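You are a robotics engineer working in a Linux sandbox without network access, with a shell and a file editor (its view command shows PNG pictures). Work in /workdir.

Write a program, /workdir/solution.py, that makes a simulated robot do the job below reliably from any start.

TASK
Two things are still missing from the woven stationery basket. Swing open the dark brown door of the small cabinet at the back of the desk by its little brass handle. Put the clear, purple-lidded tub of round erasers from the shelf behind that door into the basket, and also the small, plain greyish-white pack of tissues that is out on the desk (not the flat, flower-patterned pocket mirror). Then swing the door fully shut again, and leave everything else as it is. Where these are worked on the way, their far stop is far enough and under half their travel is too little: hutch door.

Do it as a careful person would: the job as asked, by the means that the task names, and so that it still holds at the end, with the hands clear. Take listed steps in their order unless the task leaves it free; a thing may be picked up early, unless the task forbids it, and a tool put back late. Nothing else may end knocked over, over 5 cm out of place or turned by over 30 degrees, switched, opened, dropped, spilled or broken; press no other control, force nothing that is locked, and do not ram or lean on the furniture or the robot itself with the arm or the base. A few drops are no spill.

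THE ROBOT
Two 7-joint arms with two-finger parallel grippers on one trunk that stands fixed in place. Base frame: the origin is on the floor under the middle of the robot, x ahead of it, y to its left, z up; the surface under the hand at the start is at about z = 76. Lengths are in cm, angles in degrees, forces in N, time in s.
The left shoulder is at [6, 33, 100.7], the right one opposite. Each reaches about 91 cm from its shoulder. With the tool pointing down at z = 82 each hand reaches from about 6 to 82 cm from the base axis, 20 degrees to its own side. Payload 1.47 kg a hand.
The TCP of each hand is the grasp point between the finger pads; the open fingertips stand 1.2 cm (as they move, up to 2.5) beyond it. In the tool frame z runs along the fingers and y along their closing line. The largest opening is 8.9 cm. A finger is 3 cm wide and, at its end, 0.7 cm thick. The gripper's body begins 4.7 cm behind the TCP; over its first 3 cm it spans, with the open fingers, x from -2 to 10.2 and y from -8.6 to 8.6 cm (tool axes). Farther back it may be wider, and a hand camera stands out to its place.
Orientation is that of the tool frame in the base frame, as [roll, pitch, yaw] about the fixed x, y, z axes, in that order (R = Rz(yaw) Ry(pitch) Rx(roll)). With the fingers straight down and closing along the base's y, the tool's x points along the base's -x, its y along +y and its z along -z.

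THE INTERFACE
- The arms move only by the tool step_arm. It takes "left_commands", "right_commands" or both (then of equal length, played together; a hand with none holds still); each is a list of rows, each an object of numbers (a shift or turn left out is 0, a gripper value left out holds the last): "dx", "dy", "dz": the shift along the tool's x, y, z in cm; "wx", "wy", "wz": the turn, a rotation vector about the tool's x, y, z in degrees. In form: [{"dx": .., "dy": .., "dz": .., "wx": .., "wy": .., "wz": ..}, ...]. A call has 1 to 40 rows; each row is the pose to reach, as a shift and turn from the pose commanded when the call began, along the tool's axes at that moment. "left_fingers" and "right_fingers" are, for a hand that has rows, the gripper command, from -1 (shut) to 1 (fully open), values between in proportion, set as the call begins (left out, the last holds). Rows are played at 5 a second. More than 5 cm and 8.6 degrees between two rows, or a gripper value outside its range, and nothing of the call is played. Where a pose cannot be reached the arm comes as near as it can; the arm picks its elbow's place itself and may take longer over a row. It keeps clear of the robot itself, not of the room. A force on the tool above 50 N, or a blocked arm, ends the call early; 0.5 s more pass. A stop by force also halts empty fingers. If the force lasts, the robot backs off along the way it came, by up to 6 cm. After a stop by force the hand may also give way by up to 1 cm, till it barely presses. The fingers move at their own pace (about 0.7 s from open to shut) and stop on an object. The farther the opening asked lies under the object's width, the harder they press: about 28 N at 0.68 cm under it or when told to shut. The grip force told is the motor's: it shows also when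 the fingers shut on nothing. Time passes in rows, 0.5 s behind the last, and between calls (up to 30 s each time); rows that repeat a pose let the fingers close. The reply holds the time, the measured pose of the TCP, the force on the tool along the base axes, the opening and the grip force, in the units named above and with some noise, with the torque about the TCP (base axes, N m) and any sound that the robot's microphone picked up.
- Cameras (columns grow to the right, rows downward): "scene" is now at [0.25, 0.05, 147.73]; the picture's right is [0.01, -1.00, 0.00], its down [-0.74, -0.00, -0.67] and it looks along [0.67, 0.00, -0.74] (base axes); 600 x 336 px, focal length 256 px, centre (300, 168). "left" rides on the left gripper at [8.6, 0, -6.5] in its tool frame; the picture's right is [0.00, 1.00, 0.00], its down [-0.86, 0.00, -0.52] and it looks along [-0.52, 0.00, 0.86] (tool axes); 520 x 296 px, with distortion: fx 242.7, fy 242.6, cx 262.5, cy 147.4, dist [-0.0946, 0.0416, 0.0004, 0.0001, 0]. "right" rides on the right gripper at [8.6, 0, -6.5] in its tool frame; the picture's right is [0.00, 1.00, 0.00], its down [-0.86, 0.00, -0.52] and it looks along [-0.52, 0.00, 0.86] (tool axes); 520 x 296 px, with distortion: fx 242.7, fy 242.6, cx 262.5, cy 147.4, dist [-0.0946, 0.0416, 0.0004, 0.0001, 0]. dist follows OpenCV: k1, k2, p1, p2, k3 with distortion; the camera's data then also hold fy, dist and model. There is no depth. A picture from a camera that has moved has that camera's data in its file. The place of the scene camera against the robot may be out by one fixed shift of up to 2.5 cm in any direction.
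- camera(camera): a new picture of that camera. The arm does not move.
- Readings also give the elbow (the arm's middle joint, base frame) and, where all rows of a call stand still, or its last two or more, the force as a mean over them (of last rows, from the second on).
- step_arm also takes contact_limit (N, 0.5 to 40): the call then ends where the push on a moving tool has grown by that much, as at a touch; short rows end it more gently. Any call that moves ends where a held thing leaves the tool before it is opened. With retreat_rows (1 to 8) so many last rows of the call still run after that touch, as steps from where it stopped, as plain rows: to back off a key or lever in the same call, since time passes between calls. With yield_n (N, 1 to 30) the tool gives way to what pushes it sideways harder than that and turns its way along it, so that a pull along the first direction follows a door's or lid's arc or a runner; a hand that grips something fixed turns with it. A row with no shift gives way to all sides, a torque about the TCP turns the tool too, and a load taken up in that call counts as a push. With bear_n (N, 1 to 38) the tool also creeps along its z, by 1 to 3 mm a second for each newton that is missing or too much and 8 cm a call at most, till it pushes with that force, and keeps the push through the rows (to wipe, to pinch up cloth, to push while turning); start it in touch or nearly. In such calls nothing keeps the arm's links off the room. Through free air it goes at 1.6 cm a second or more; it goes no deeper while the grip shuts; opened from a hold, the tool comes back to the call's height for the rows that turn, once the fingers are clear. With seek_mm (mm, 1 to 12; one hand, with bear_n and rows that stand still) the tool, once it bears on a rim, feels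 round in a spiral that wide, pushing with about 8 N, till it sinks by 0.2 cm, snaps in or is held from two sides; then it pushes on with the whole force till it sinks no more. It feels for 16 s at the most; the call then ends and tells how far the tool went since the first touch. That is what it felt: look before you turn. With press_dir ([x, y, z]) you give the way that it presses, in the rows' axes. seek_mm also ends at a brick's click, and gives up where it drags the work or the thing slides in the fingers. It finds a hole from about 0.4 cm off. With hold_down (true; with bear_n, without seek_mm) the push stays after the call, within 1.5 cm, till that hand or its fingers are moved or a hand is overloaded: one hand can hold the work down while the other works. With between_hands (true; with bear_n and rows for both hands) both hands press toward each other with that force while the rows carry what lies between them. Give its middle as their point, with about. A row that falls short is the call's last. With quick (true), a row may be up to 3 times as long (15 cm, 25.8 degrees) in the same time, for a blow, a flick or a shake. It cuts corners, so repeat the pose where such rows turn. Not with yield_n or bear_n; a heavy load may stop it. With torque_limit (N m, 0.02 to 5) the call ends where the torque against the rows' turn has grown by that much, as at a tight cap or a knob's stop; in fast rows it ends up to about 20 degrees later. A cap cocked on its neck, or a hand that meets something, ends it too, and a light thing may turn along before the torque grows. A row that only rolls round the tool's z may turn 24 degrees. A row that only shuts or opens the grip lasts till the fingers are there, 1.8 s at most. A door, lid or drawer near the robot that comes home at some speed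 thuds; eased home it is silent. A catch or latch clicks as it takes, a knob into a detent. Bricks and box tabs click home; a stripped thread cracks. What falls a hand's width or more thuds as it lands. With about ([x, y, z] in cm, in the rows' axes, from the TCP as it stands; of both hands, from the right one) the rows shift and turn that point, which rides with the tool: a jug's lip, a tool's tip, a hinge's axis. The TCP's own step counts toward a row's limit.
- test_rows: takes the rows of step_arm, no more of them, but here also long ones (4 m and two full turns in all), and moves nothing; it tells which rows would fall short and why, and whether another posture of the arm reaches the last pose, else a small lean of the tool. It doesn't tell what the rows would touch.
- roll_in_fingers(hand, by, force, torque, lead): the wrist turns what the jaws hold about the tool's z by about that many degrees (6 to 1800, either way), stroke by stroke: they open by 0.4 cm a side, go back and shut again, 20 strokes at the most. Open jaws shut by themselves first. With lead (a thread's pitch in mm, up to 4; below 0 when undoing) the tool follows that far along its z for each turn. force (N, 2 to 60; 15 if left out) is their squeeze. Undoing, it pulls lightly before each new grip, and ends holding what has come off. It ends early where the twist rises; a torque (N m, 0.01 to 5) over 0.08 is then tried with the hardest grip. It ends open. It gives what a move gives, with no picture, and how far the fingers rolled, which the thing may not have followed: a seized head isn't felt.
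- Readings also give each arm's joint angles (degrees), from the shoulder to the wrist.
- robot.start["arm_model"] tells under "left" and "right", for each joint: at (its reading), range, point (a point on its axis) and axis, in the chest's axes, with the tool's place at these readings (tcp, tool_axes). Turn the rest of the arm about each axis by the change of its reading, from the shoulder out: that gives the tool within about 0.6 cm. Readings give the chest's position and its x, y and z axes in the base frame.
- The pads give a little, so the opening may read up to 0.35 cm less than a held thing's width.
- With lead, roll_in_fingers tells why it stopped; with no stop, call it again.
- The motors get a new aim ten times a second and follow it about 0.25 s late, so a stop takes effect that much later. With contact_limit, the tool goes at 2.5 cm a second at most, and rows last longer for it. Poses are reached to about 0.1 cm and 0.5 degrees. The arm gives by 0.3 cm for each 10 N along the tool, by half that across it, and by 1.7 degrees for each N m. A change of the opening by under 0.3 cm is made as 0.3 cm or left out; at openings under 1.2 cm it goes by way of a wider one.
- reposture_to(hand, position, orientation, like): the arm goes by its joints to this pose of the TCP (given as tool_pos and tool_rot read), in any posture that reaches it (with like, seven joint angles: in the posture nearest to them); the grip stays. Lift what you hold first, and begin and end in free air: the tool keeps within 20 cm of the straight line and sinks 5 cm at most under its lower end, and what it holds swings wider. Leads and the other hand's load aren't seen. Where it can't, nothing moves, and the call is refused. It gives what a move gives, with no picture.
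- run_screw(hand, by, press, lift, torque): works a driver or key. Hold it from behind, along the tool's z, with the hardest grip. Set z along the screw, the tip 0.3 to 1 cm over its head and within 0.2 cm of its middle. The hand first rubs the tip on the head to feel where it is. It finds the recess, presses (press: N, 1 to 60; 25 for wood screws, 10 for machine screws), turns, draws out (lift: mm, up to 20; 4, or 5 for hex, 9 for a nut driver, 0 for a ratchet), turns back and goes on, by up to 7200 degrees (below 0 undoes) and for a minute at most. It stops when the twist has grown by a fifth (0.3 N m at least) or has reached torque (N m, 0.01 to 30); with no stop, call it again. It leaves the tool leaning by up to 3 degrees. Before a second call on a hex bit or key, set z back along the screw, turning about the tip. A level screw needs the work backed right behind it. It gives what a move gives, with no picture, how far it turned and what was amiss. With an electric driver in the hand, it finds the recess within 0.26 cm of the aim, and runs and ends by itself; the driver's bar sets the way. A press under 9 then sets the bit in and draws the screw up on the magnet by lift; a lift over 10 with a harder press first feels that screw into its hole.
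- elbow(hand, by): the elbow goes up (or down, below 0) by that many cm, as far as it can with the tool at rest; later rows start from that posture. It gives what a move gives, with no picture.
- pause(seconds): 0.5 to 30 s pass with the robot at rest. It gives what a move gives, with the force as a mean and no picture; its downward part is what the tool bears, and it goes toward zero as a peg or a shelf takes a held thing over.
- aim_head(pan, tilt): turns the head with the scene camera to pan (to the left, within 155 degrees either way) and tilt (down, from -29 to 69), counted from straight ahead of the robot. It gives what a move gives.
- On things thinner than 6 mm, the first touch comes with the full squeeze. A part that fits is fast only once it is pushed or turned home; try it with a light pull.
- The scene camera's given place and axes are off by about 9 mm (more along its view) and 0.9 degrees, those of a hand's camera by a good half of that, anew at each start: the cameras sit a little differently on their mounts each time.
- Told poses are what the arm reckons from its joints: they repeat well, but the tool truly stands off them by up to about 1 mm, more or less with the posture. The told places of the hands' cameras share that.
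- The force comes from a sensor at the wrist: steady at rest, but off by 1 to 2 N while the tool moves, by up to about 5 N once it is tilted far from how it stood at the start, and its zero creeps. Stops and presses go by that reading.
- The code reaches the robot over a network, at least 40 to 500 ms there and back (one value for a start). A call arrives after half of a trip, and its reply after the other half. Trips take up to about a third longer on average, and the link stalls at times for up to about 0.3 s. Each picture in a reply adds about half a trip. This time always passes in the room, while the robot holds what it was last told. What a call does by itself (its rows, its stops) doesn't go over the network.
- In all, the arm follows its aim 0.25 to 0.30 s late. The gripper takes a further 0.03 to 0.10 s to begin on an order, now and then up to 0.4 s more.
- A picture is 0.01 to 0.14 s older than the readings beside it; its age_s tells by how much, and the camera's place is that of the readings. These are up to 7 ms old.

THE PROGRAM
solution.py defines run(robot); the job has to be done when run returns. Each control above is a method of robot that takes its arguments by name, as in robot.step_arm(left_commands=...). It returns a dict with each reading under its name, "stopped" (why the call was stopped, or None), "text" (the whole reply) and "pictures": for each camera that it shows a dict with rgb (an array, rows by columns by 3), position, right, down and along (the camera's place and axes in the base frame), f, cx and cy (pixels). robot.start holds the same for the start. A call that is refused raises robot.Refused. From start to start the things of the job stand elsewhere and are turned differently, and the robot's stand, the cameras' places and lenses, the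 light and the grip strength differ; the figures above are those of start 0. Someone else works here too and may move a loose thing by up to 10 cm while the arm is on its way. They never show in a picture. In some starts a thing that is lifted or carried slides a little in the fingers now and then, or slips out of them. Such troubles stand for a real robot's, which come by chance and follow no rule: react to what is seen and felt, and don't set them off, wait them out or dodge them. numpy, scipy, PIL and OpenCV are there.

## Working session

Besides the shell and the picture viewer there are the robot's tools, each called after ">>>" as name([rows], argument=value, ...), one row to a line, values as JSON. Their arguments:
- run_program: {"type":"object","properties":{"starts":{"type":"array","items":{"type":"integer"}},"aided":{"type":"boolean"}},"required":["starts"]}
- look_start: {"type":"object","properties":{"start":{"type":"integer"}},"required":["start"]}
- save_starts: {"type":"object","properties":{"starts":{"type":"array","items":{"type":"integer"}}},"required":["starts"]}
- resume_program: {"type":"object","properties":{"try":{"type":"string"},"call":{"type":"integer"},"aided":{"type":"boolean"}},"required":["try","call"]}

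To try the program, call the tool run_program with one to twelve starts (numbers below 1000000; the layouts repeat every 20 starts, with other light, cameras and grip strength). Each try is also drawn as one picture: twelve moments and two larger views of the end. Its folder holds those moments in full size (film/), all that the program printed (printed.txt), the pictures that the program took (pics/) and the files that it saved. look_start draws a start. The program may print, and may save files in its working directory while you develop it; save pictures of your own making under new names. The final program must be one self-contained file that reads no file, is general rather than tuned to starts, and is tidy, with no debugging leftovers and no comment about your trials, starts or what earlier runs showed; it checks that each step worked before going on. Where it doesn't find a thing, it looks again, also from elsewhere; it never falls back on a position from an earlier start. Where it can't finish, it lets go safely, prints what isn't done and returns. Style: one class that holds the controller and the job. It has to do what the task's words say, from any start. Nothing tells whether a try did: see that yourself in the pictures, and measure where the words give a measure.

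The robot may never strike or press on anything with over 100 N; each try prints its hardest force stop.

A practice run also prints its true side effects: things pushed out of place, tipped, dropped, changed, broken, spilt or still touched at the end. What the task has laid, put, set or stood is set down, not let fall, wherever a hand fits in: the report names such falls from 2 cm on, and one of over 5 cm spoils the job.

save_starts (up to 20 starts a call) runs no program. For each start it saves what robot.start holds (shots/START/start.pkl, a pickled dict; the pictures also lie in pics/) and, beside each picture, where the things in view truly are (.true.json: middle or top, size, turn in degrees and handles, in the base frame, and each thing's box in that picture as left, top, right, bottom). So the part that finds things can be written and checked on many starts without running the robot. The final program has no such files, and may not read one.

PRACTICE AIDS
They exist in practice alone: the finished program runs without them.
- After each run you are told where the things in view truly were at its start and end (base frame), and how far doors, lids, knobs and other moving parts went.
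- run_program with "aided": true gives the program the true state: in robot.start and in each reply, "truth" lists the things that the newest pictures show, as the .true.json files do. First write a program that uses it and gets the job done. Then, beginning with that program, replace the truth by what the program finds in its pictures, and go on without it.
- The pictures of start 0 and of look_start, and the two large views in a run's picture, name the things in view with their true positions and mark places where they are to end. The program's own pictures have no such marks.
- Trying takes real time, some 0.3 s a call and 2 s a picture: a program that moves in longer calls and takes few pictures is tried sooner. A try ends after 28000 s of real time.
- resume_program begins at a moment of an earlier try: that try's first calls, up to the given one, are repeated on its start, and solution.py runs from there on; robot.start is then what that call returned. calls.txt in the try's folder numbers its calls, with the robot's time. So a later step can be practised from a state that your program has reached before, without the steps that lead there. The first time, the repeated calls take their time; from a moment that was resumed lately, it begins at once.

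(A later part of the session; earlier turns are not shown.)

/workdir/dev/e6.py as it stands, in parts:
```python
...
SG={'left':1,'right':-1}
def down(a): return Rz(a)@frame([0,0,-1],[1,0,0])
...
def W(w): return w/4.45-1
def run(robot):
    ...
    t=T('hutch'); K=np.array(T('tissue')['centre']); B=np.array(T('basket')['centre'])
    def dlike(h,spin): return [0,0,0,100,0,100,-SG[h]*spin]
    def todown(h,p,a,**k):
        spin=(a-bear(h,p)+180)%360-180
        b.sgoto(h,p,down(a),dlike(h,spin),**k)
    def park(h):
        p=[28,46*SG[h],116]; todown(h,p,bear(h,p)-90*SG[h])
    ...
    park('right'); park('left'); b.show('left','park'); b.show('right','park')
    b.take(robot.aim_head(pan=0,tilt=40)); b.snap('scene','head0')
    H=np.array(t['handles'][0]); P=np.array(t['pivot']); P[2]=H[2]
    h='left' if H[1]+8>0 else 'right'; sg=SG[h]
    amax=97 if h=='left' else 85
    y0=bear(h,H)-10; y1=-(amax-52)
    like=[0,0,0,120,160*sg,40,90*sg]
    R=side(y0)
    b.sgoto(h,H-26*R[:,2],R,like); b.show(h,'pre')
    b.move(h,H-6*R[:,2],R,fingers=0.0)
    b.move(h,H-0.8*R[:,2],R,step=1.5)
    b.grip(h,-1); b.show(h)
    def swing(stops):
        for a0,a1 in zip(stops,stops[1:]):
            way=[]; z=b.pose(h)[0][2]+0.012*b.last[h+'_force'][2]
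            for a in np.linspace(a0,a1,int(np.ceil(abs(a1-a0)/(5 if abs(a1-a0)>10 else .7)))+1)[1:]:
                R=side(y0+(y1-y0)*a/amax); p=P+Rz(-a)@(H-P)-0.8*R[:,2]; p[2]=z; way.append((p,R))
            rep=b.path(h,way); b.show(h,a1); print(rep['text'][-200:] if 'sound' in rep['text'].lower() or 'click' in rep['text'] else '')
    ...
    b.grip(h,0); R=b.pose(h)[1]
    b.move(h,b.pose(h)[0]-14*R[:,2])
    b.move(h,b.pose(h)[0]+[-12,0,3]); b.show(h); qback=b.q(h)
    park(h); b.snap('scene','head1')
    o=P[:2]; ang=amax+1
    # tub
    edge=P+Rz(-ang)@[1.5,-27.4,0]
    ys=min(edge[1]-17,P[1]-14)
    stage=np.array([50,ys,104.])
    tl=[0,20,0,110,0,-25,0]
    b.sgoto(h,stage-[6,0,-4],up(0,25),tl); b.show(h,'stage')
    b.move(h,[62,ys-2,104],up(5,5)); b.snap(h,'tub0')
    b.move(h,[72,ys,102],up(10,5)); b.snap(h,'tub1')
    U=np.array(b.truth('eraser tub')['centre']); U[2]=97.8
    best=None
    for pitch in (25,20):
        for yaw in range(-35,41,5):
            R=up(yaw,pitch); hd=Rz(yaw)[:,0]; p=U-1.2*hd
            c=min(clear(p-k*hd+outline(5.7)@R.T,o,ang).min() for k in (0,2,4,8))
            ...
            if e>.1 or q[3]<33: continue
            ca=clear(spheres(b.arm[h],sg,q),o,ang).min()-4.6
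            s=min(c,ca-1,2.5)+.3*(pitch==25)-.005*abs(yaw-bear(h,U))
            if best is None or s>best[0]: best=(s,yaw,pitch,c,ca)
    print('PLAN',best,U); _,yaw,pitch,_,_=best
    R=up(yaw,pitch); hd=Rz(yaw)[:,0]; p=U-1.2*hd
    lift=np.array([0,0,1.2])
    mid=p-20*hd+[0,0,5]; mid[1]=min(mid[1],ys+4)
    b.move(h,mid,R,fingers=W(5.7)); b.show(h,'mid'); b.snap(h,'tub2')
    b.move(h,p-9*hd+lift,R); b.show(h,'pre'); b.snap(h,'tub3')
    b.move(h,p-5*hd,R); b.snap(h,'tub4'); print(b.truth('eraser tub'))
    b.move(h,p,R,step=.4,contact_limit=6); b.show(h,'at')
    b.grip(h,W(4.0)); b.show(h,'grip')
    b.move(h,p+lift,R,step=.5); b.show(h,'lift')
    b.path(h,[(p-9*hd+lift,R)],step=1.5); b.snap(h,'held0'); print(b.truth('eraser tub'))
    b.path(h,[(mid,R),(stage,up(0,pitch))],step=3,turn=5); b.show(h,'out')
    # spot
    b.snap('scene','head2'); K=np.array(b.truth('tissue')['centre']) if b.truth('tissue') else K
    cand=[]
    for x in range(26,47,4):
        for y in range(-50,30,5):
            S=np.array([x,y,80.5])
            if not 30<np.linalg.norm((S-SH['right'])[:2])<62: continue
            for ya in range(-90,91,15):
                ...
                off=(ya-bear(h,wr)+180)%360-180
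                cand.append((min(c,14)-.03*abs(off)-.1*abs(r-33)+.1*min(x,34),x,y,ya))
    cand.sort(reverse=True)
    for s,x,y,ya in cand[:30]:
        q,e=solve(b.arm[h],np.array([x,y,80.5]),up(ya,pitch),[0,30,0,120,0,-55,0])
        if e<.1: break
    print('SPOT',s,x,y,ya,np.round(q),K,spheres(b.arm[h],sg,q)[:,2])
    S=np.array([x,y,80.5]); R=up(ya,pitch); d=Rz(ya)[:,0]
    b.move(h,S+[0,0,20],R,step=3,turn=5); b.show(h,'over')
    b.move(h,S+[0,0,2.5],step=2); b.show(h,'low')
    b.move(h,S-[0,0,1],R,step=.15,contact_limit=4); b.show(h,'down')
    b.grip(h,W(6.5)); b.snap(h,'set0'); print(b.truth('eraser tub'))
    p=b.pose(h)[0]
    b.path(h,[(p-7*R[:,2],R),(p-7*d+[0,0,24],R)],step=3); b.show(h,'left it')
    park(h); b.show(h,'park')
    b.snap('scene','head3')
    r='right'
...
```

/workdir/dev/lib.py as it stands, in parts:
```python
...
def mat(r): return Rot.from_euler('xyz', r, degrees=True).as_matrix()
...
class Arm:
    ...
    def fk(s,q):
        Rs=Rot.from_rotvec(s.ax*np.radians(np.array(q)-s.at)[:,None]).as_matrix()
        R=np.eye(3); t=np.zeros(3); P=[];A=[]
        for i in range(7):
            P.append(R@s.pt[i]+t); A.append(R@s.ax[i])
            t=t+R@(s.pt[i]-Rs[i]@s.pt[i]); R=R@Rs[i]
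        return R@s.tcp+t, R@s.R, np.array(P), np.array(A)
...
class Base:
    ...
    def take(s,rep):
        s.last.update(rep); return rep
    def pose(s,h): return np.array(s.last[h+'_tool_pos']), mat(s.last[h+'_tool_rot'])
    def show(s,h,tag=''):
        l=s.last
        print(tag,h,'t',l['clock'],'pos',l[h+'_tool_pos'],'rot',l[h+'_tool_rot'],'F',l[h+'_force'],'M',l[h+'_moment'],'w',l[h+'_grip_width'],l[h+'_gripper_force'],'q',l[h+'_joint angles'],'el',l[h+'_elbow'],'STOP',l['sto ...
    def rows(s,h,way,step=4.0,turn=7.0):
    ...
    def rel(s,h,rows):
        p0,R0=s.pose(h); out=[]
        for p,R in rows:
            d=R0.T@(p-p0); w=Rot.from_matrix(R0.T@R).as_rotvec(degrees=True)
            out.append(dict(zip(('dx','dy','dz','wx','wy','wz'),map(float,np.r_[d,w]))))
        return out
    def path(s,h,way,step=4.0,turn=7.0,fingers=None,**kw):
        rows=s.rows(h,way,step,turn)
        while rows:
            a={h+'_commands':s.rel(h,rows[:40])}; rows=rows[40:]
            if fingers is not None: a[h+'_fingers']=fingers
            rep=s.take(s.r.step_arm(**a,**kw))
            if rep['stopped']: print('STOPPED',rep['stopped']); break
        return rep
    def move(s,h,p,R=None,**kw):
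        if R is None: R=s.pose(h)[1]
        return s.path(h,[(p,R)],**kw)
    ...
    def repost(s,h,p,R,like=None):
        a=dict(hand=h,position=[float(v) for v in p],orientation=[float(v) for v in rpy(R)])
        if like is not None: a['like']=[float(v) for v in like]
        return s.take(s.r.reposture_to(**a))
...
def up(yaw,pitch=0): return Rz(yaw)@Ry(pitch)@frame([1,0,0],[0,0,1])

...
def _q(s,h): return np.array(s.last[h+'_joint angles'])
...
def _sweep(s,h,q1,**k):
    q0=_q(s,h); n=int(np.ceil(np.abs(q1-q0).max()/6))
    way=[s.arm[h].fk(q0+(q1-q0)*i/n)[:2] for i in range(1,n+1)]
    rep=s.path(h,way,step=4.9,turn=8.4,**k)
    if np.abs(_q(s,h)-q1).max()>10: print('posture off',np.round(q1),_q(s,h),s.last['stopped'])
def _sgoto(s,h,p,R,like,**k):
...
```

View /workdir/runs/010_start3/film.png

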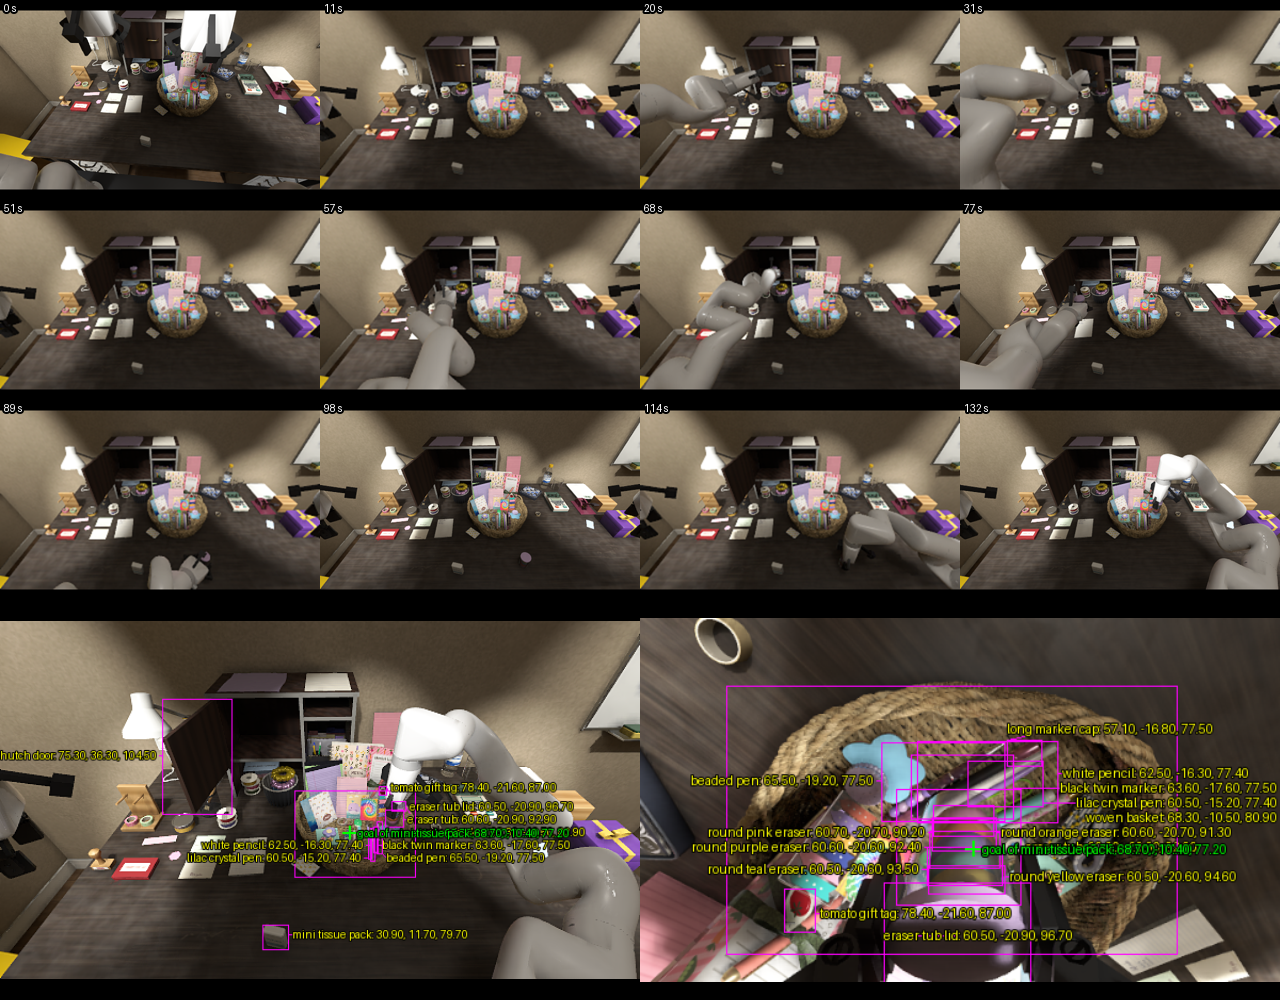

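```bash
cd /workdir && grep -l -i "posture off\|REFUSED" runs/00*/printed.txt; for f in $(grep -l -i "posture off\|REFUSED" runs/00[2-5]*/printed.txt | head -4); do echo $f; grep -i -B1 -A1 "posture off\|REFUSED" $f | cut -c1-250 | head -12; done; head -c 1500 runs/005_start9/calls.txt; grep -c reposture runs/*/calls.txt
```

```text
runs/003_start0/printed.txt
runs/005_start9/printed.txt
runs/006_start16/printed.txt
runs/006_start2/printed.txt
runs/007_start10/printed.txt
runs/007_start11/printed.txt
runs/007_start12/printed.txt
runs/007_start3/printed.txt
runs/007_start4/printed.txt
runs/007_start6/printed.txt
runs/007_start7/printed.txt
runs/007_start8/printed.txt
runs/008_start13/printed.txt
runs/008_start14/printed.txt
runs/008_start15/printed.txt
runs/008_start17/printed.txt
runs/008_start18/printed.txt
runs/008_start19/printed.txt
runs/003_start0/printed.txt
['Refused', 'start']
clock: 2.5
runs/005_start9/printed.txt
posture off [  46.  -40.  -15.  124.  -89.   82. -133.] [ -91.9  -55.9   41.6   93.7 -151.1  -46.6  -26. ] None
pre right t 16.4 pos [56.14, -17.32, 110.99] rot [-90.2, -0.1, -88.5] F [0.0, -0.9, -0.4] M [-0.04, 0.03, 0.12] w 8.88 0.1 q [21.1, -19.6, 2.4, 143.0, -143.4, 38.9, -119.2] el [1.39, -34.49, 130.1] STOP None
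1 1.8 s step_arm
2 4.8 s step_arm
3 6.5 s aim_head
4 6.9 s camera
5 13.0 s reposture_to
6 16.4 s reposture_to
7 16.9 s camera
8 19.2 s step_arm
9 19.7 s camera
10 21.5 s step_arm
11 21.9 s camera
12 25.2 s step_arm
13 25.6 s camera
14 27.5 s step_arm
15 28.6 s step_arm
16 29.8 s step_arm
17 31.0 s step_arm
18 33.2 s step_arm
19 35.0 s step_arm
20 37.0 s step_arm
21 38.9 s step_arm
22 39.4 s camera
23 42.0 s step_arm
24 43.5 s step_arm
25 44.0 s camera
26 46.1 s step_arm
27 46.6 s camera
28 49.1 s reposture_to
29 51.3 s reposture_to
30 53.5 s reposture_to
31 55.1 s step_arm
32 55.6 s camera
33 58.8 s step_arm
34 59.2 s camera
35 61.8 s step_arm
36 62.3 s camera
37 64.7 s step_arm
38 65.1 s camera
39 65.8 s test_rows
40 66.3 s test_rows
41 66.7 s test_rows
42 67.2 s test_rows
43 67.7 s test_rows
44 68.1 s test_rows
45 69.9 s step_arm
46 70.4 s camera
47 71.1 s camera
runs/003_start0/calls.txt:0
runs/004_start0/calls.txt:0
runs/005_start1/calls.txt:7
runs/005_start5/calls.txt:7
runs/005_start9/calls.txt:5
runs/006_start16/calls.txt:0
runs/006_start2/calls.txt:0
runs/007_start10/calls.txt:0
runs/007_start11/calls.txt:0
runs/007_start12/calls.txt:0
runs/007_start3/calls.txt:0
runs/007_start4/calls.txt:0
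runs/007_start6/calls.txt:0
runs/007_start7/calls.txt:0
runs/007_start8/calls.txt:0
runs/008_start13/calls.txt:0
runs/008_start14/calls.txt:0
runs/008_start15/calls.txt:0
runs/008_start17/calls.txt:0
runs/008_start18/calls.txt:0
runs/008_start19/calls.txt:0
runs/009_start1/calls.txt:0
runs/010_start3/calls.txt:0
```

```bash
cd /workdir && python3 - <<'E'
s=open('dev/e6.py').read()
s=s.replace("return [0,0,0,100,0,100,-SG[h]*spin]","return [0,0,0,100,0,100,SG[h]*spin]")
s=s.replace("        b.sgoto(h,p,down(a),dlike(h,spin),**k)\n","        b.sgoto(h,p,down(a),dlike(h,spin),**k); elb(h)\n")
s=s.replace("    def dlike(","""    def elb(h):
        q0=b.q(h); t0=b.last['clock']; rep=b.take(robot.elbow(hand=h,by=20)); print('  elbow',q0,'->',b.q(h),round(b.last['clock']-t0,1),rep['stopped'],rep['text'][:0])
    def dlike(""")
s=s.replace("stage=np.array([50,ys,104.])","stage=np.array([56,ys,104.])")
s=s.replace("b.sgoto(h,stage-[6,0,-4],up(0,25),tl); b.show(h,'stage')","b.sgoto(h,stage-[0,0,-4],up(0,25),tl); elb(h); b.show(h,'stage')")
s=s.replace("fingers=W(5.7)); b.show(h,'mid')","fingers=W(5.7)); elb(h); b.show(h,'mid')")
s=s.replace("step=3,turn=5); b.show(h,'over')","step=3,turn=5); elb(h); b.show(h,'over')")
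s=s.replace("b.show(h,'pre')\n","elb(h); b.show(h,'pre')\n")
s=s.replace("b.show(h,'out')","elb(h); b.show(h,'out')")
open('dev/e6.py','w').write(s)
s=open('dev/lib.py').read()
s=s.replace("""        print(tag,h,'t',l['clock'],'pos',l[h+'_tool_pos'],'rot',l[h+'_tool_rot'],'F',l[h+'_force'],'M',l[h+'_moment'],'w',l[h+'_grip_width'],l[h+'_gripper_force'],'q',l[h+'_joint angles'],'el',l[h+'_elbow'],'STOP',l['stopped'])""",
"""        print(tag,h[0],l['clock'],l[h+'_tool_pos'],'F',l[h+'_force'],'w',l[h+'_grip_width'],l[h+'_gripper_force'],'q',np.round(l[h+'_joint angles']).astype(int),(l['stopped'] or '')[:16])""")
s=s.replace("            if rep['stopped']: print('STOPPED',rep['stopped']); break\n","            if rep['stopped']: break\n            if np.linalg.norm(s.pose(h)[0]-goal)>1: print('SHORT',goal,s.pose(h)[0],rep['text'][-300:]); break\n")
s=s.replace("a={h+'_commands':s.rel(h,rows[:40])}; rows=rows[40:]","a={h+'_commands':s.rel(h,rows[:40])}; goal=rows[:40][-1][0]; rows=rows[40:]")
s=s.replace("if np.abs(_q(s,h)-q1).max()>10: print('posture off'","if np.abs(_q(s,h)-q1).max()>60: print('posture off'")
open('dev/lib.py','w').write(s)
E
cat dev/lib.py dev/e6.py > solution.py
```

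```text
(no output)
```

>>> run_program(starts=[3], aided=true)

```text
start 3: the program ran to its end; ended at 250 s after 119 calls; force stops 0; side effects: none; picture: runs/011_start3/film.png
truly, at the start (base frame, cm): hutch door middle [89.6, 21.1, 104.5], turned to 0.0 degrees (shut 0.0, open 100.0); woven basket middle [68.3, -10.5, 80.9], turned -90.0 degrees; mini tissue pack middle [30.9, 11.7, 79.7], turned -103.0 degrees
truly, at the end (base frame, cm): hutch door middle [89.6, 21.1, 104.5], turned to 0.0 degrees (shut 0.0, open 100.0); eraser tub middle [62.2, -21.7, 80.5], turned -167.0 degrees; woven basket middle [68.3, -10.5, 80.9], turned -90.0 degrees; mini tissue pack middle [30.8, 11.5, 79.7], turned -102.0 degrees
truly, parts that move: hutch door turns from 0 (shut) to 100 (open) degrees: 0 at the start, 0 to 98.7 on the way, 0 at the end; blue pocket notebook cover turns from 0 (shut) to 175 (open) degrees: -0 at the start, -0 to -0 on the way, -0 at the end; rainbow pocket notebook cover turns from 0 (shut) to 175 (open) degrees: -0 at the start, -0 to -0 on the way, -0 at the end; ink pad lid turns from 0 (shut) to 178 (open) degrees: -0 at the start, -0 to -0 on the way, -0 at the end; grey floral bag clip lever turns from 0 (shut) to 20 (open) degrees: -0 at the start, -0 to -0 on the way, -0 at the end; lemon print bag clip lever turns from 0 (shut) to 20 (open) degrees: -0 at the start, -0 to -0 on the way, -0 at the end; correction tape supply reel turns from 0 (shut) to 360 (open) degrees: -0 at the start, -0 to -0 on the way, 0 at the end; tomato gift tag turns from -40 (shut) to 40 (open) degrees: -0 at the start, -0 to -0 on the way, -0 at the end
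```

```bash
cd /workdir && cut -c1-220 runs/011_start3/printed.txt | grep -v '^\s*$'
```

```text
[  74.3  -22.2  -30.3   80.3  -12.3  118.4 -139.8] [  37.8   -8.5    7.6   76.2    1.2  112.3 -134.3]
  elbow [ -1.9 -41.4 -15.5 118.1 -10.4 102.1 -75.1] -> [-13.  -39.8  -9.6 118.3  -6.3 101.1 -81. ] 1.2 None 
  elbow [ 24.  -48.5 -26.6 117.1 -20.8 107.1 -60.1] -> [ -5.8 -40.8 -13.3 118.2  -9.1 101.6 -77.4] 1.5 None 
park l 12.3 [28.0, 45.99, 116.0] F [0.1, -0.1, 0.0] w 8.88 0.0 q [ -6 -41 -13 118  -9 102 -77] 
park r 12.3 [27.98, -45.99, 116.0] F [0.1, 0.0, -0.1] w 8.88 0.0 q [-13 -40 -10 118  -6 101 -81] 
  elbow [  4.4  -7.4  -1.1 137.9 150.5  44.2 111.9] -> [  4.4  -7.4  -1.1 137.8 150.4  44.2 111.9] 1.1 None 
pre l 27.3 [62.21, 23.95, 107.03] F [-0.2, -0.2, -0.4] w 8.88 0.1 q [  4  -7  -1 138 150  44 112] 
 l 32.2 [85.34, 13.9, 107.08] F [0.3, -0.3, 2.6] w 0.8 28.1 q [ 10  38   3  75 154  26 113] 
4 l 34.2 [83.95, 14.12, 107.06] F [1.6, 1.1, 2.0] w 0.8 28.0 q [  9  35   4  80 152  27 113] 
30 l 36.1 [75.05, 18.03, 107.08] F [1.7, 0.1, 2.2] w 0.8 27.7 q [  2  18   5 108 143  40 118] 
65 l 38.3 [67.52, 28.45, 107.12] F [-3.1, -2.5, 2.5] w 0.77 27.9 q [ -8   6  -1 124 120  59 131] 
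97 l 40.4 [67.33, 41.06, 107.08] F [-7.2, -1.0, 1.4] w 0.8 27.9 q [-20  18 -10 111 102  80 141] 
 l 45.3 [45.58, 50.87, 110.11] F [-0.6, -0.5, -0.3] w 4.45 0.1 q [-36  -2 -24 131  80 100 140] 
  elbow [ -1.8 -41.4 -15.9 117.9 -10.5 102.  -76. ] -> [-13.6 -39.7  -9.6 118.4  -6.1 100.7 -81.9] 1.2 None 
  elbow [ 38.3  -8.6  -1.9 138.5  75.2 -34.1 -55.5] -> [ 38.3  -8.6  -1.9 138.3  75.3 -34.  -55.8] 1.0 None 
stage l 61.8 [56.04, 20.26, 107.92] F [-0.3, -0.4, -0.4] w 4.45 0.0 q [ 38  -9  -2 138  75 -34 -56] 
PLAN (np.float64(2.7333017882342596), 5, 25, np.float64(4.807191246409213), np.float64(4.111561743806682)) [94.  20.1 97.8]
  elbow [ 39.8  26.2 -14.4 104.4  72.5 -26.6 -49.9] -> [ 39.9  26.4 -14.5 104.1  73.2 -26.7 -50.4] 1.0 None 
mid l 68.3 [72.84, 18.16, 102.83] F [-0.4, -0.3, -0.2] w 5.73 0.1 q [ 40  26 -14 104  73 -27 -50] 
pre l 70.2 [83.87, 19.31, 98.96] F [-0.3, 0.0, -0.4] w 5.73 0.1 q [ 48  55 -45  79  80  -3 -38] 
{'name': 'eraser tub', 'centre': [94.0, 20.1, 97.0], 'size': [4.8, 4.7, 7.2], 'yaw': -90.0, 'tilt': 0, 'foot_top_z': [93.3, 100.6]}
at l 75.3 [92.76, 20.03, 97.65] F [-0.2, -0.3, 0.0] w 5.73 0.0 q [ 35  77 -60  48  64  13  -5] 
grip l 77.2 [92.85, 20.0, 97.68] F [-0.1, -0.2, 0.0] w 4.51 17.4 q [ 34  77 -60  47  64  13  -5] 
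lift l 78.5 [92.81, 20.05, 99.03] F [-0.1, -0.6, -0.9] w 4.51 17.7 q [ 35  76 -60  48  63  14  -4] 
{'name': 'eraser tub', 'centre': [85.0, 19.2, 98.2], 'size': [4.8, 4.7, 7.2], 'yaw': -90.0, 'tilt': 0, 'foot_top_z': [94.6, 101.8]}
  elbow [ 124.8   40.  -103.1  133.7  132.2    3.6  -90.2] -> [ 126.6   31.6 -107.3  128.7  157.1   -1.7 -123.1] 1.5 None 
out l 85.6 [56.02, 20.08, 104.07] F [-0.1, -0.4, -0.8] w 4.51 17.4 q [ 127   32 -107  129  157   -2 -123] 
SPOT 16.223133613020266 34 -20 -45 [ 75.  46.  -0. 127.  32. -59.  -4.] [30.9 11.7 79.7] [ 84.05972053  83.7107936   93.69910083 103.92002603  90.93831502]
  elbow [ 143.    40.8  -79.3  114.8  150.4    1.2 -105.9] -> [ 140.8   36.1  -78.9  112.6  168.1   -0.7 -128.6] 1.3 None 
over l 91.4 [33.93, -20.02, 100.28] F [-0.6, -0.5, -0.8] w 4.51 16.4 q [ 141   36  -79  113  168   -1 -129] 
SHORT [ 34. -20.  83.] [ 33.99 -20.    93.42] ce: 0.1
right_joint angles: [-12.8, -39.8, -9.7, 118.2, -6.4, 101.2, -81.0]
right_elbow: [-8.61, -30.6, 126.5]
left joints allow a turn about the tool's z of: [0.0, -300.0]
chest position: [0.01, -0.0, 100.7]
chest axes: [[1.0, 0.0, 0.0], [0.0, 1.0, 0.0], [0.0, 0.0, 1.0]]
head pan, tilt: [0.0, 40.0]
low l 93.0 [33.99, -20.0, 93.42] F [-0.8, -0.5, -0.7] w 4.51 16.6 q [ 137   44  -74  117  176    8 -128] 
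SHORT [ 33.99430108 -20.          87.43290323] [ 33.98 -20.02  93.43] ce: 0.0
right_joint angles: [-12.8, -39.8, -9.7, 118.2, -6.4, 101.2, -81.0]
right_elbow: [-8.61, -30.6, 126.5]
left joints allow a turn about the tool's z of: [0.0, -300.0]
chest position: [0.01, -0.0, 100.7]
chest axes: [[1.0, 0.0, 0.0], [0.0, 1.0, 0.0], [0.0, 0.0, 1.0]]
head pan, tilt: [0.0, 40.0]
down l 94.3 [33.98, -20.02, 93.43] F [-0.6, -0.3, -0.6] w 4.51 16.9 q [ 137   44  -74  117  176    8 -128] 
{'name': 'eraser tub lid', 'centre': [34.0, -19.8, 83.4], 'size': [5.0, 5.0, 0.4], 'yaw': -153.0, 'tilt': 0, 'foot_top_z': [83.2, 83.6]}
SHORT [ 29.03025253 -15.07025253 117.43      ] [ 33.98 -20.02  93.42] ce: 0.1
right_joint angles: [-12.8, -39.8, -9.7, 118.2, -6.4, 101.2, -81.0]
right_elbow: [-8.61, -30.6, 126.5]
left joints allow a turn about the tool's z of: [0.0, -300.0]
chest position: [0.01, -0.0, 100.7]
chest axes: [[1.0, 0.0, 0.0], [0.0, 1.0, 0.0], [0.0, 0.0, 1.0]]
head pan, tilt: [0.0, 40.0]
left it l 96.9 [33.98, -20.02, 93.42] F [-0.5, -0.4, 0.1] w 6.53 0.1 q [ 137   44  -74  117  176    8 -128] 
  elbow [ 18.1 -46.3 -24.6 117.3 -18.1 105.6 -63.7] -> [  0.2 -41.7 -16.5 118.  -11.2 102.4 -74.1] 1.5 None 
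park l 105.5 [27.99, 45.99, 115.96] F [-0.2, -0.4, 0.0] w 6.53 0.1 q [  0 -42 -16 118 -11 102 -74] 
posture off [ 24. -33.   1. 135.   1.  78. 131.] [-47.  -58.3  44.9 131.9  37.4  95.5  91.5] None
  elbow [-47.  -58.3  44.9 131.9  37.4  95.5  91.5] -> [ 10.6 -34.3  11.  135.1   6.5  78.6 125. ] 1.9 None 
over r 115.7 [34.05, -19.85, 104.06] F [0.2, 0.0, 0.1] w 8.88 0.2 q [ 11 -34  11 135   6  79 125] 
{'name': 'eraser tub', 'centre': [34.0, -19.8, 79.6], 'size': [4.8, 4.7, 7.2], 'yaw': -153.0, 'tilt': 0, 'foot_top_z': [76.0, 83.2]}
at r 121.7 [34.1, -19.75, 82.24] F [0.2, 0.0, 0.0] w 8.88 0.0 q [  9 -16  18 160   8  36 126] 
grip r 123.8 [34.1, -19.75, 82.27] F [0.3, 0.1, 0.1] w 4.93 16.8 q [  9 -16  18 160   8  36 125] 
up r 126.4 [34.06, -19.82, 100.0] F [0.1, 0.6, -1.4] w 4.93 16.8 q [ 10 -34  13 141   7  72 125] 
{'name': 'eraser tub', 'centre': [34.0, -19.9, 97.4], 'size': [4.8, 4.7, 7.2], 'yaw': -154.0, 'tilt': 1, 'foot_top_z': [93.8, 101.0]}
  elbow [  4.1  19.6   8.9  86.6  -3.   73.8 133.4] -> [  4.1  19.6   8.9  86.6  -2.9  73.8 133.3] 1.0 None 
above r 130.6 [62.33, -21.66, 99.98] F [0.2, 0.1, -0.8] w 4.93 16.4 q [  4  20   9  87  -3  74 133] 
low r 133.1 [62.18, -21.7, 86.22] F [0.1, 0.0, -0.7] w 4.93 16.7 q [  5  26   7 100  -4  54 134] 
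down 83.2 r 138.5 [62.34, -21.67, 83.21] F [0.2, 0.0, 0.7] w 4.93 17.2 q [  5  29   7 101  -4  50 134] stopped in row 2
open r 139.6 [62.34, -21.67, 83.21] F [0.3, 0.0, 0.1] w 5.92 0.0 q [  5  29   7 101  -4  50 134] 
{'name': 'eraser tub', 'centre': [62.2, -21.7, 80.5], 'size': [4.8, 4.7, 7.2], 'yaw': -167.0, 'tilt': 0, 'foot_top_z': [76.9, 84.1]}
  elbow [ 26.9 -49.4 -27.7 116.7 -21.8 107.8 -58.6] -> [  0.6 -41.5 -16.7 117.7 -11.3 102.4 -74. ] 1.4 None 
  elbow [21.7  8.3 42.3 97.1 -5.8 76.7 78. ] -> [21.6  8.1 42.3 97.2 -5.6 76.6 77.8] 1.0 None 
over r 162.3 [30.98, 11.66, 104.18] F [0.3, 0.1, -0.1] w 8.88 0.0 q [22  8 42 97 -6 77 78] 
{'name': 'mini tissue pack', 'centre': [30.9, 11.7, 79.7], 'size': [5.2, 2.2, 7.5], 'yaw': -103.0, 'tilt': 0, 'foot_top_z': [76.0, 83.5]}
at r 168.5 [30.94, 11.8, 82.11] F [0.4, 0.1, 0.0] w 8.88 0.1 q [ 25  24  38 117 -21  46  88] 
grip r 170.5 [31.0, 11.72, 82.06] F [0.1, -0.4, 1.6] w 4.83 8.4 q [ 25  24  38 117 -21  45  88] stopped in row 1
up r 171.6 [30.94, 11.66, 86.66] F [0.2, 0.2, -0.4] w 4.72 0.0 q [ 23  19  40 116 -16  51  85] 
{'name': 'mini tissue pack', 'centre': [30.8, 11.5, 79.7], 'size': [5.2, 2.2, 7.5], 'yaw': -102.0, 'tilt': 0, 'foot_top_z': [76.0, 83.5]}
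  elbow [ -26.9   41.4   58.6   70.4  -34.5   85.6 -133.2] -> [  -9.1   31.3   26.5   71.8  -13.5   79.8 -143.6] 1.5 None 
above r 182.2 [66.84, -23.39, 100.06] F [0.1, 0.0, -0.2] w 4.67 0.1 q [  -9   31   26   72  -14   80 -144] 
low r 184.7 [66.69, -23.56, 86.57] F [0.2, 0.1, 0.0] w 4.72 0.0 q [ -10   36   25   87  -16   60 -141] 
down 83.6 r 190.8 [66.83, -23.61, 82.57] F [0.2, 0.0, 0.1] w 4.67 0.1 q [ -10   39   24   89  -18   56 -140] 
open r 192.0 [66.84, -23.61, 82.59] F [0.3, 0.1, 0.1] w 6.0 0.0 q [ -10   39   24   89  -18   56 -140] 
{'name': 'mini tissue pack', 'centre': [30.8, 11.5, 79.7], 'size': [5.2, 2.2, 7.5], 'yaw': -102.0, 'tilt': 0, 'foot_top_z': [76.0, 83.5]}
  elbow [-42.8 -39.5   6.6 118.7   4.6 100.6 -96.4] -> [-42.8 -39.4   6.6 118.5   4.6 100.7 -96.5] 1.1 None 
door 98.6
 l 220.4 [67.71, 41.42, 107.08] F [-2.7, -0.5, 1.8] w 0.8 27.7 q [-21  18  -9 110 102  79 141] 
65 l 222.6 [67.96, 28.82, 107.1] F [2.6, 0.3, 2.9] w 0.8 28.2 q [-10   7   0 123 121  59 131] 
30 l 224.8 [75.1, 18.87, 107.09] F [4.6, 6.2, 2.0] w 0.8 28.3 q [  1  17   6 108 143  40 118] 
6 l 226.5 [83.22, 15.1, 107.06] F [2.6, 14.2, 2.5] w 0.8 27.6 q [  7  33   6  83 153  28 111] 
1 l 228.9 [84.73, 14.33, 107.06] F [-7.1, 20.6, 2.9] w 0.8 27.8 q [  8  37   6  77 153  26 111] 
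turn about the tool's z of: [360.0, -140.0]
chest position: [-0.03, 0.06, 100.68]
chest axes: [[1.0, 0.0, 0.0003], [0.0, 1.0, -0.0007], [-0.0003, 0.0007, 1.0]]
head pan, tilt: [0.0, 40.0]
heard: click
0 l 230.0 [85.17, 13.48, 107.06] F [-10.7, 19.2, 3.4] w 0.8 27.9 q [  8  38   6  75 152  25 112] 
-0.5 l 230.9 [85.31, 13.29, 107.09] F [-15.1, 15.7, 2.3] w 0.8 28.3 q [  9  39   6  74 153  24 112] 
SHORT [ 61.55815609  23.86552241 107.18075569] [ 62.04  22.67 107.13] ce: 0.1
right_joint angles: [-42.7, -39.4, 6.6, 118.5, 4.5, 100.7, -96.4]
right_elbow: [-4.31, -22.69, 126.6]
left joints allow a turn about the tool's z of: [290.0, -60.0]
chest position: [-0.01, 0.0, 100.7]
chest axes: [[1.0, 0.0, 0.0], [0.0, 1.0, 0.0], [0.0, 0.0, 1.0]]
head pan, tilt: [0.0, 40.0]
  elbow [-10.8 -39.7 -11.  117.9  -7.1 101.4 -80.5] -> [-10.8 -39.6 -10.9 117.8  -7.  101.4 -80.4] 1.1 None 
{'name': 'hutch door', 'centre': [89.6, 21.1, 104.5], 'handles': [[86.1, 13.5, 107.0]], 'moves': 'turns', 'axis': [0.0, 0.0, -1.0], 'pivot': [88.9, 34.8, 97.0], 'now': 0.0, 'shut_open': [0.0, 100.0]}
```

View /workdir/pics/a.png

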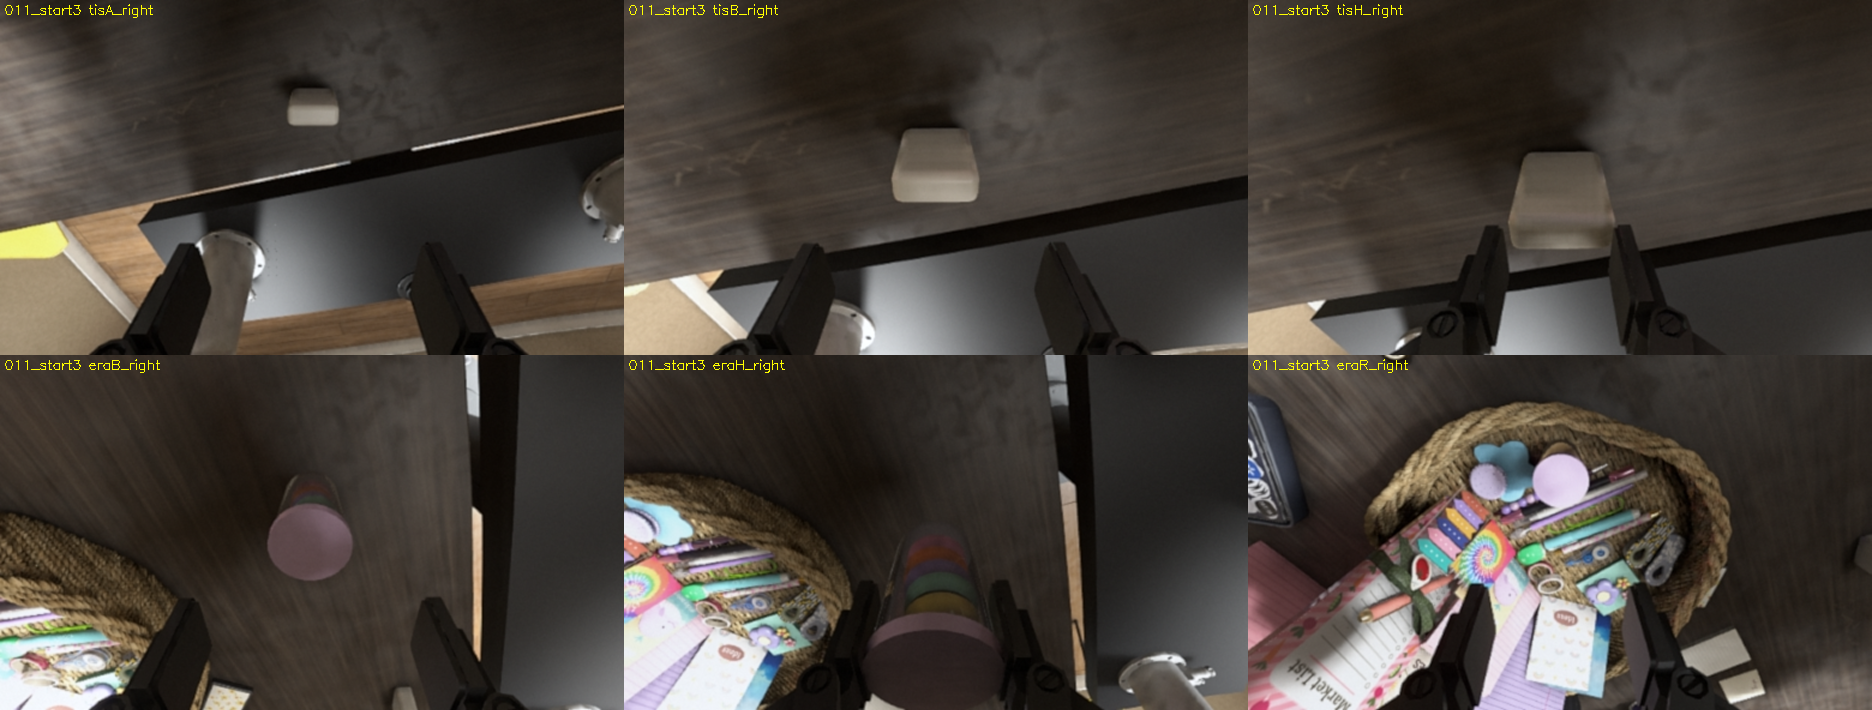

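```bash
cd /workdir && cat > dev/e7.py <<'E'

def run(robot):
    b=Base(robot); np.set_printoptions(suppress=True,precision=0,linewidth=150)
    rng=np.random.default_rng(1)
    b.move('left',[28,46,120],mat([180,0,180]))
    h='right'; a=b.arm[h]
    def hop(q):
        p,R,_,_=a.fk(q); t=b.last['clock']; q0=b.q(h)
        try: rep=b.repost(h,p,R,q)
        except robot.Refused as e: print('REFUSED',q,e); return
        d=np.abs(b.q(h)-q).max()
        print('ok ' if d<4 else 'OFF',round(d,1),np.array(q),b.q(h) if d>=4 else '',round(b.last['clock']-t,1),p,rep['stopped'])
        return rep
    def go(q1,n):
        q0=b.q(h)
        for k in range(1,n+1): rep=hop(q0+(np.array(q1)-q0)*k/n)
        return rep
    rep=go([46,-40,-15,124,-89,82,-133],1); print(rep['text'])
    go([20,-20,0,120,0,100,-60],2)
    go([0,-20,0,120,0,90,0],1)
    go([0,-15,0,135,0,-25,0],4)
    go([0,10,0,110,20,-10,-20],2)
    go([0,10,0,110,100,3,-100],3)
    go([0,0,0,120,-160,40,-90],4)
    go([0,0,0,110,0,100,160],3)
    go([0,0,0,110,0,100,-160],1)
    go([10,-10,0,130,-150,40,-110],1)
    go([10,-10,0,130,0,-30,0],1)
    r=robot.test_rows(right_commands=[{'dz':30},{'dz':60},{'dz':20,'wx':40}]); print(r)
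    print(' '*3000)
E
cat dev/lib.py dev/e7.py > solution.py
```

```text
(no output)
```

>>> run_program(starts=[9], aided=true)

```text
start 9: the program crashed; ended at 4 s after 2 calls; force stops 0; side effects: none; picture: runs/012_start9/film.png
truly, at the start (base frame, cm): hutch door middle [89.6, -8.9, 104.5], turned to 0.0 degrees (shut 0.0, open 100.0); woven basket middle [68.3, -40.5, 80.9], turned -90.0 degrees; mini tissue pack middle [41.5, -20.3, 79.7], turned -159.0 degrees
truly, at the end (base frame, cm): hutch door middle [89.6, -8.9, 104.5], turned to 0.0 degrees (shut 0.0, open 100.0); woven basket middle [68.3, -40.5, 80.9], turned -90.0 degrees; mini tissue pack middle [41.5, -20.3, 79.7], turned -159.0 degrees
truly, parts that move: hutch door turns from 0 (shut) to 100 (open) degrees: 0 at the start, 0 to 0 on the way, 0 at the end
REFUSED [  46.  -40.  -15.  124.  -89.   82. -133.] it found no way there; nothing moved
Traceback (most recent call last):
  File "solution.py", line 161, in run
    rep=go([46,-40,-15,124,-89,82,-133],1); print(rep['text'])
                                                  ~~~^^^^^^^^
TypeError: 'NoneType' object is not subscriptable
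```

```bash
cd /workdir && cut -c1-420 runs/012_start9/printed.txt | grep -v '^\s*$'
```

```text
REFUSED [  46.  -40.  -15.  124.  -89.   82. -133.] it found no way there; nothing moved
Traceback (most recent call last):
  File "solution.py", line 161, in run
    rep=go([46,-40,-15,124,-89,82,-133],1); print(rep['text'])
                                                  ~~~^^^^^^^^
TypeError: 'NoneType' object is not subscriptable
```

```bash
cd /workdir && sed -i "s/rep=go(\[46,-40,-15,124,-89,82,-133\],1); print(rep\['text'\])/go([46,-40,-15,124,-89,82,-133],3)/; s/    go(\[20,-20,0,120,0,100,-60\],2)/    print(go([20,-20,0,120,0,100,-60],2))/" dev/e7.py && cat dev/lib.py dev/e7.py > solution.py
```

```text
(no output)
```

>>> run_program(starts=[9], aided=true)

```text
start 9: the program ran to its end; ended at 70 s after 27 calls; force stops 0; side effects: none; picture: runs/013_start9/film.png
truly, at the start (base frame, cm): hutch door middle [89.6, -8.9, 104.5], turned to 0.0 degrees (shut 0.0, open 100.0); woven basket middle [68.3, -40.5, 80.9], turned -90.0 degrees; mini tissue pack middle [41.5, -20.3, 79.7], turned -159.0 degrees
truly, at the end (base frame, cm): hutch door middle [89.6, -8.9, 104.5], turned to 0.0 degrees (shut 0.0, open 100.0); woven basket middle [68.3, -40.5, 80.9], turned -90.0 degrees; mini tissue pack middle [41.5, -20.3, 79.7], turned -159.0 degrees; letter sheet middle [99.7, -32.0, 118.4], its own corners [[90.2, -24.6, 118.4], [90.2, -39.4, 118.4], [109.2, -39.4, 118.4], [109.2, -24.6, 118.4]], 100% lying open; wrapping cloth middle [100.0, -7.2, 118.4], its own corners [[90.0, 3.2, 118.4], [89.4, -16.5, 118.4], [109.3, -17.2, 118.6], [109.9, 2.5, 118.4]], 100% lying open
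truly, parts that move: hutch door turns from 0 (shut) to 100 (open) degrees: 0 at the start, 0 to 0 on the way, 0 at the end; floral notebook cover turns from 0 (shut) to 185 (open) degrees: -0 at the start, -0 to -0 on the way, -0 at the end; tomato gift tag turns from -40 (shut) to 40 (open) degrees: -0 at the start, -0 to -0 on the way, -0 at the end; tie-dye memo pad cover turns from 0 (shut) to 190 (open) degrees: -0 at the start, -0 to -0 on the way, -0 at the end; grey floral bag clip lever turns from 0 (shut) to 20 (open) degrees: -0 at the start, -0 to -0 on the way, -0 at the end; lemon print bag clip lever turns from 0 (shut) to 20 (open) degrees: -0 at the start, -0 to -0 on the way, -0 at the end; correction tape supply reel turns from 0 (shut) to 360 (open) degrees: -0 at the start, -0 to -0 on the way, -0 at the end; blue pocket notebook cover turns from 0 (shut) to 175 (open) degrees: -0 at the start, -0 to -0 on the way, -0 at the end
```

```bash
cd /workdir && cut -c1-620 runs/013_start9/printed.txt | grep -v '^\s*$'
```

```text
ok  2.4 [  67.  -35.  -23.   95.  -41.  112. -136.]  1.6 [ 39. -32. 128.] None
ok  0.8 [  56.  -37.  -19.  110.  -65.   97. -134.]  1.6 [ 44. -39. 130.] None
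OFF 125.7 [  46.  -40.  -15.  124.  -89.   82. -133.] [  96.   49. -133.   92. -170.  -44.  -11.] 5.4 [ 47. -40. 134.] None
ok  1.8 [ 58.  14. -66. 106. -85.  28. -35.]  2.9 [ 71. -44. 115.] None
ok  0.2 [ 20. -20.   0. 120.   0. 100. -60.]  3.0 [ 33. -23. 106.] None
{'stopped': None, 'text': 'clock: 18.3\nleft_tool_pos: [27.96, 45.85, 120.09]\nleft_tool_rot: [180.0, 0.0, -179.9]\nleft_force: [-0.2, 0.1, 0.1]\nleft_moment: [-0.02, -0.03, 0.0]\nleft_grip_width: 8.88\nleft_gripper_force: 0.0\nleft_joint angles: [54.6, -56.3, -31.1, 105.4, -30.7, 122.6, -161.7]\nleft_elbow: [-4.5, 52.4, 120.7]\nright_tool_pos: [32.93, -23.2, 105.93]\nright_tool_rot: [-162.5, 9.7, 81.4]\nright_force: [0.1, 0.4, 0.0]\nright_moment: [-0.04, -0.01, 0.02]\nright_grip_width: 8.88\nright_gripper_force: 0.0\nright_joint angles: [20.2, -20.1, -0.2, 120.1, 0.0, 100.0, -59.9]\nright_elbow: [1.2, -34.8, 130
ok  2.2 [  0. -20.   0. 120.   0.  90.   0.]  2.3 [ 39. -33. 106.] None
ok  0.6 [  2. -19.  -2. 124.  -0.  61.   0.]  1.8 [ 50. -33. 107.] None
ok  1.1 [  1. -18.  -1. 128.  -0.  32.   0.]  1.7 [ 58. -33. 111.] None
ok  1.0 [  1. -16.  -0. 131.  -0.   4.   0.]  1.8 [ 62. -33. 118.] None
ok  1.1 [  0. -15.   0. 135.   0. -25.   0.]  1.7 [ 62. -33. 125.] None
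OFF 6.4 [ -0.  -2.   0. 122.   9. -17. -10.] [ -7.  -2.   6. 123.   6. -18.  -6.] 1.5 [ 69. -36. 122.] None
OFF 4.3 [  0.  10.   0. 110.  20. -10. -20.] [ -0.  10.  -0. 110.  16. -10. -16.] 1.4 [ 75. -37. 116.] None
OFF 4.2 [ -0.  10.  -0. 110.  44.  -6. -44.] [ -1.  10.   0. 111.  40.  -6. -40.] 1.6 [ 74. -41. 112.] None
ok  3.1 [ -0.  10.  -0. 110.  72.  -1. -72.]  1.8 [ 72. -41. 108.] None
ok  0.9 [   0.   10.    0.  110.  100.    3. -100.]  1.7 [ 71. -39. 105.] None
ok  1.1 [  1.   8.  -1. 112.  34.  12. -97.]  2.5 [ 72. -34. 107.] None
OFF 8.8 [  0.   5.  -0. 115. -30.  21. -95.] [  9.   5.  -9. 115. -29.  21. -96.] 2.4 [ 69. -34. 105.] None
OFF 12.2 [  0.   3.  -0. 117. -95.  31. -92.] [ 12.   2. -12. 118. -95.  30. -92.] 2.5 [ 68. -39. 107.] None
OFF 12.1 [   0.    0.    0.  120. -160.   40.  -90.] [  12.    0.  -12.  120. -160.   40.  -90.] 2.4 [ 70. -36. 116.] None
ok  3.0 [   8.    0.   -8.  117. -107.   60.   -7.]  2.8 [ 64. -50. 117.] None
OFF 6.4 [  4.   0.  -4. 113. -53.  80.  77.] [ 10.  -0. -10. 114. -53.  80.  77.] 2.8 [ 51. -51. 106.] None
OFF 9.7 [  0.   0.   0. 110.   0. 100. 160.] [ 10.  -0. -10. 110.   0. 100. 160.] 3.0 [ 40. -33. 100.] None
OFF 7.5 [   0.    0.    0.  110.    0.  100. -160.] [   7.    0.   -8.  110.    0.  100. -160.] 7.4 [ 40. -33. 100.] None
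ok  0.9 [  10.  -10.    0.  130. -150.   40. -110.]  4.1 [ 65. -28. 116.] None
ok  1.0 [ 10. -10.   0. 130.   0. -30.   0.]  4.1 [ 63. -23. 128.] None
{'stopped': None, 'text': 'right hand would fall short: row 1, 2, 3 (row 1: the arm is stretched; short by 1.7 cm and 0.0 degrees; another posture of the arm reaches the last pose)', 'right hand would fall short': 'row 1, 2, 3 (row 1: the arm is stretched; short by 1.7 cm and 0.0 degrees; another posture of the arm reaches the last pose)', 'truth': [{'name': 'hutch door', 'centre': [89.6, -8.9, 104.5], 'handles': [[86.1, -16.5, 107.0]], 'moves': 'turns', 'axis': [0.0, 0.0, -1.0], 'pivot': [88.9, 4.8, 97.0], 'now': 0.0, 'shut_open': [0.0, 100.0]}, {'name': 'woven basket', 'centre': [68.3, -40.5, 80.9], 'size': [41
```

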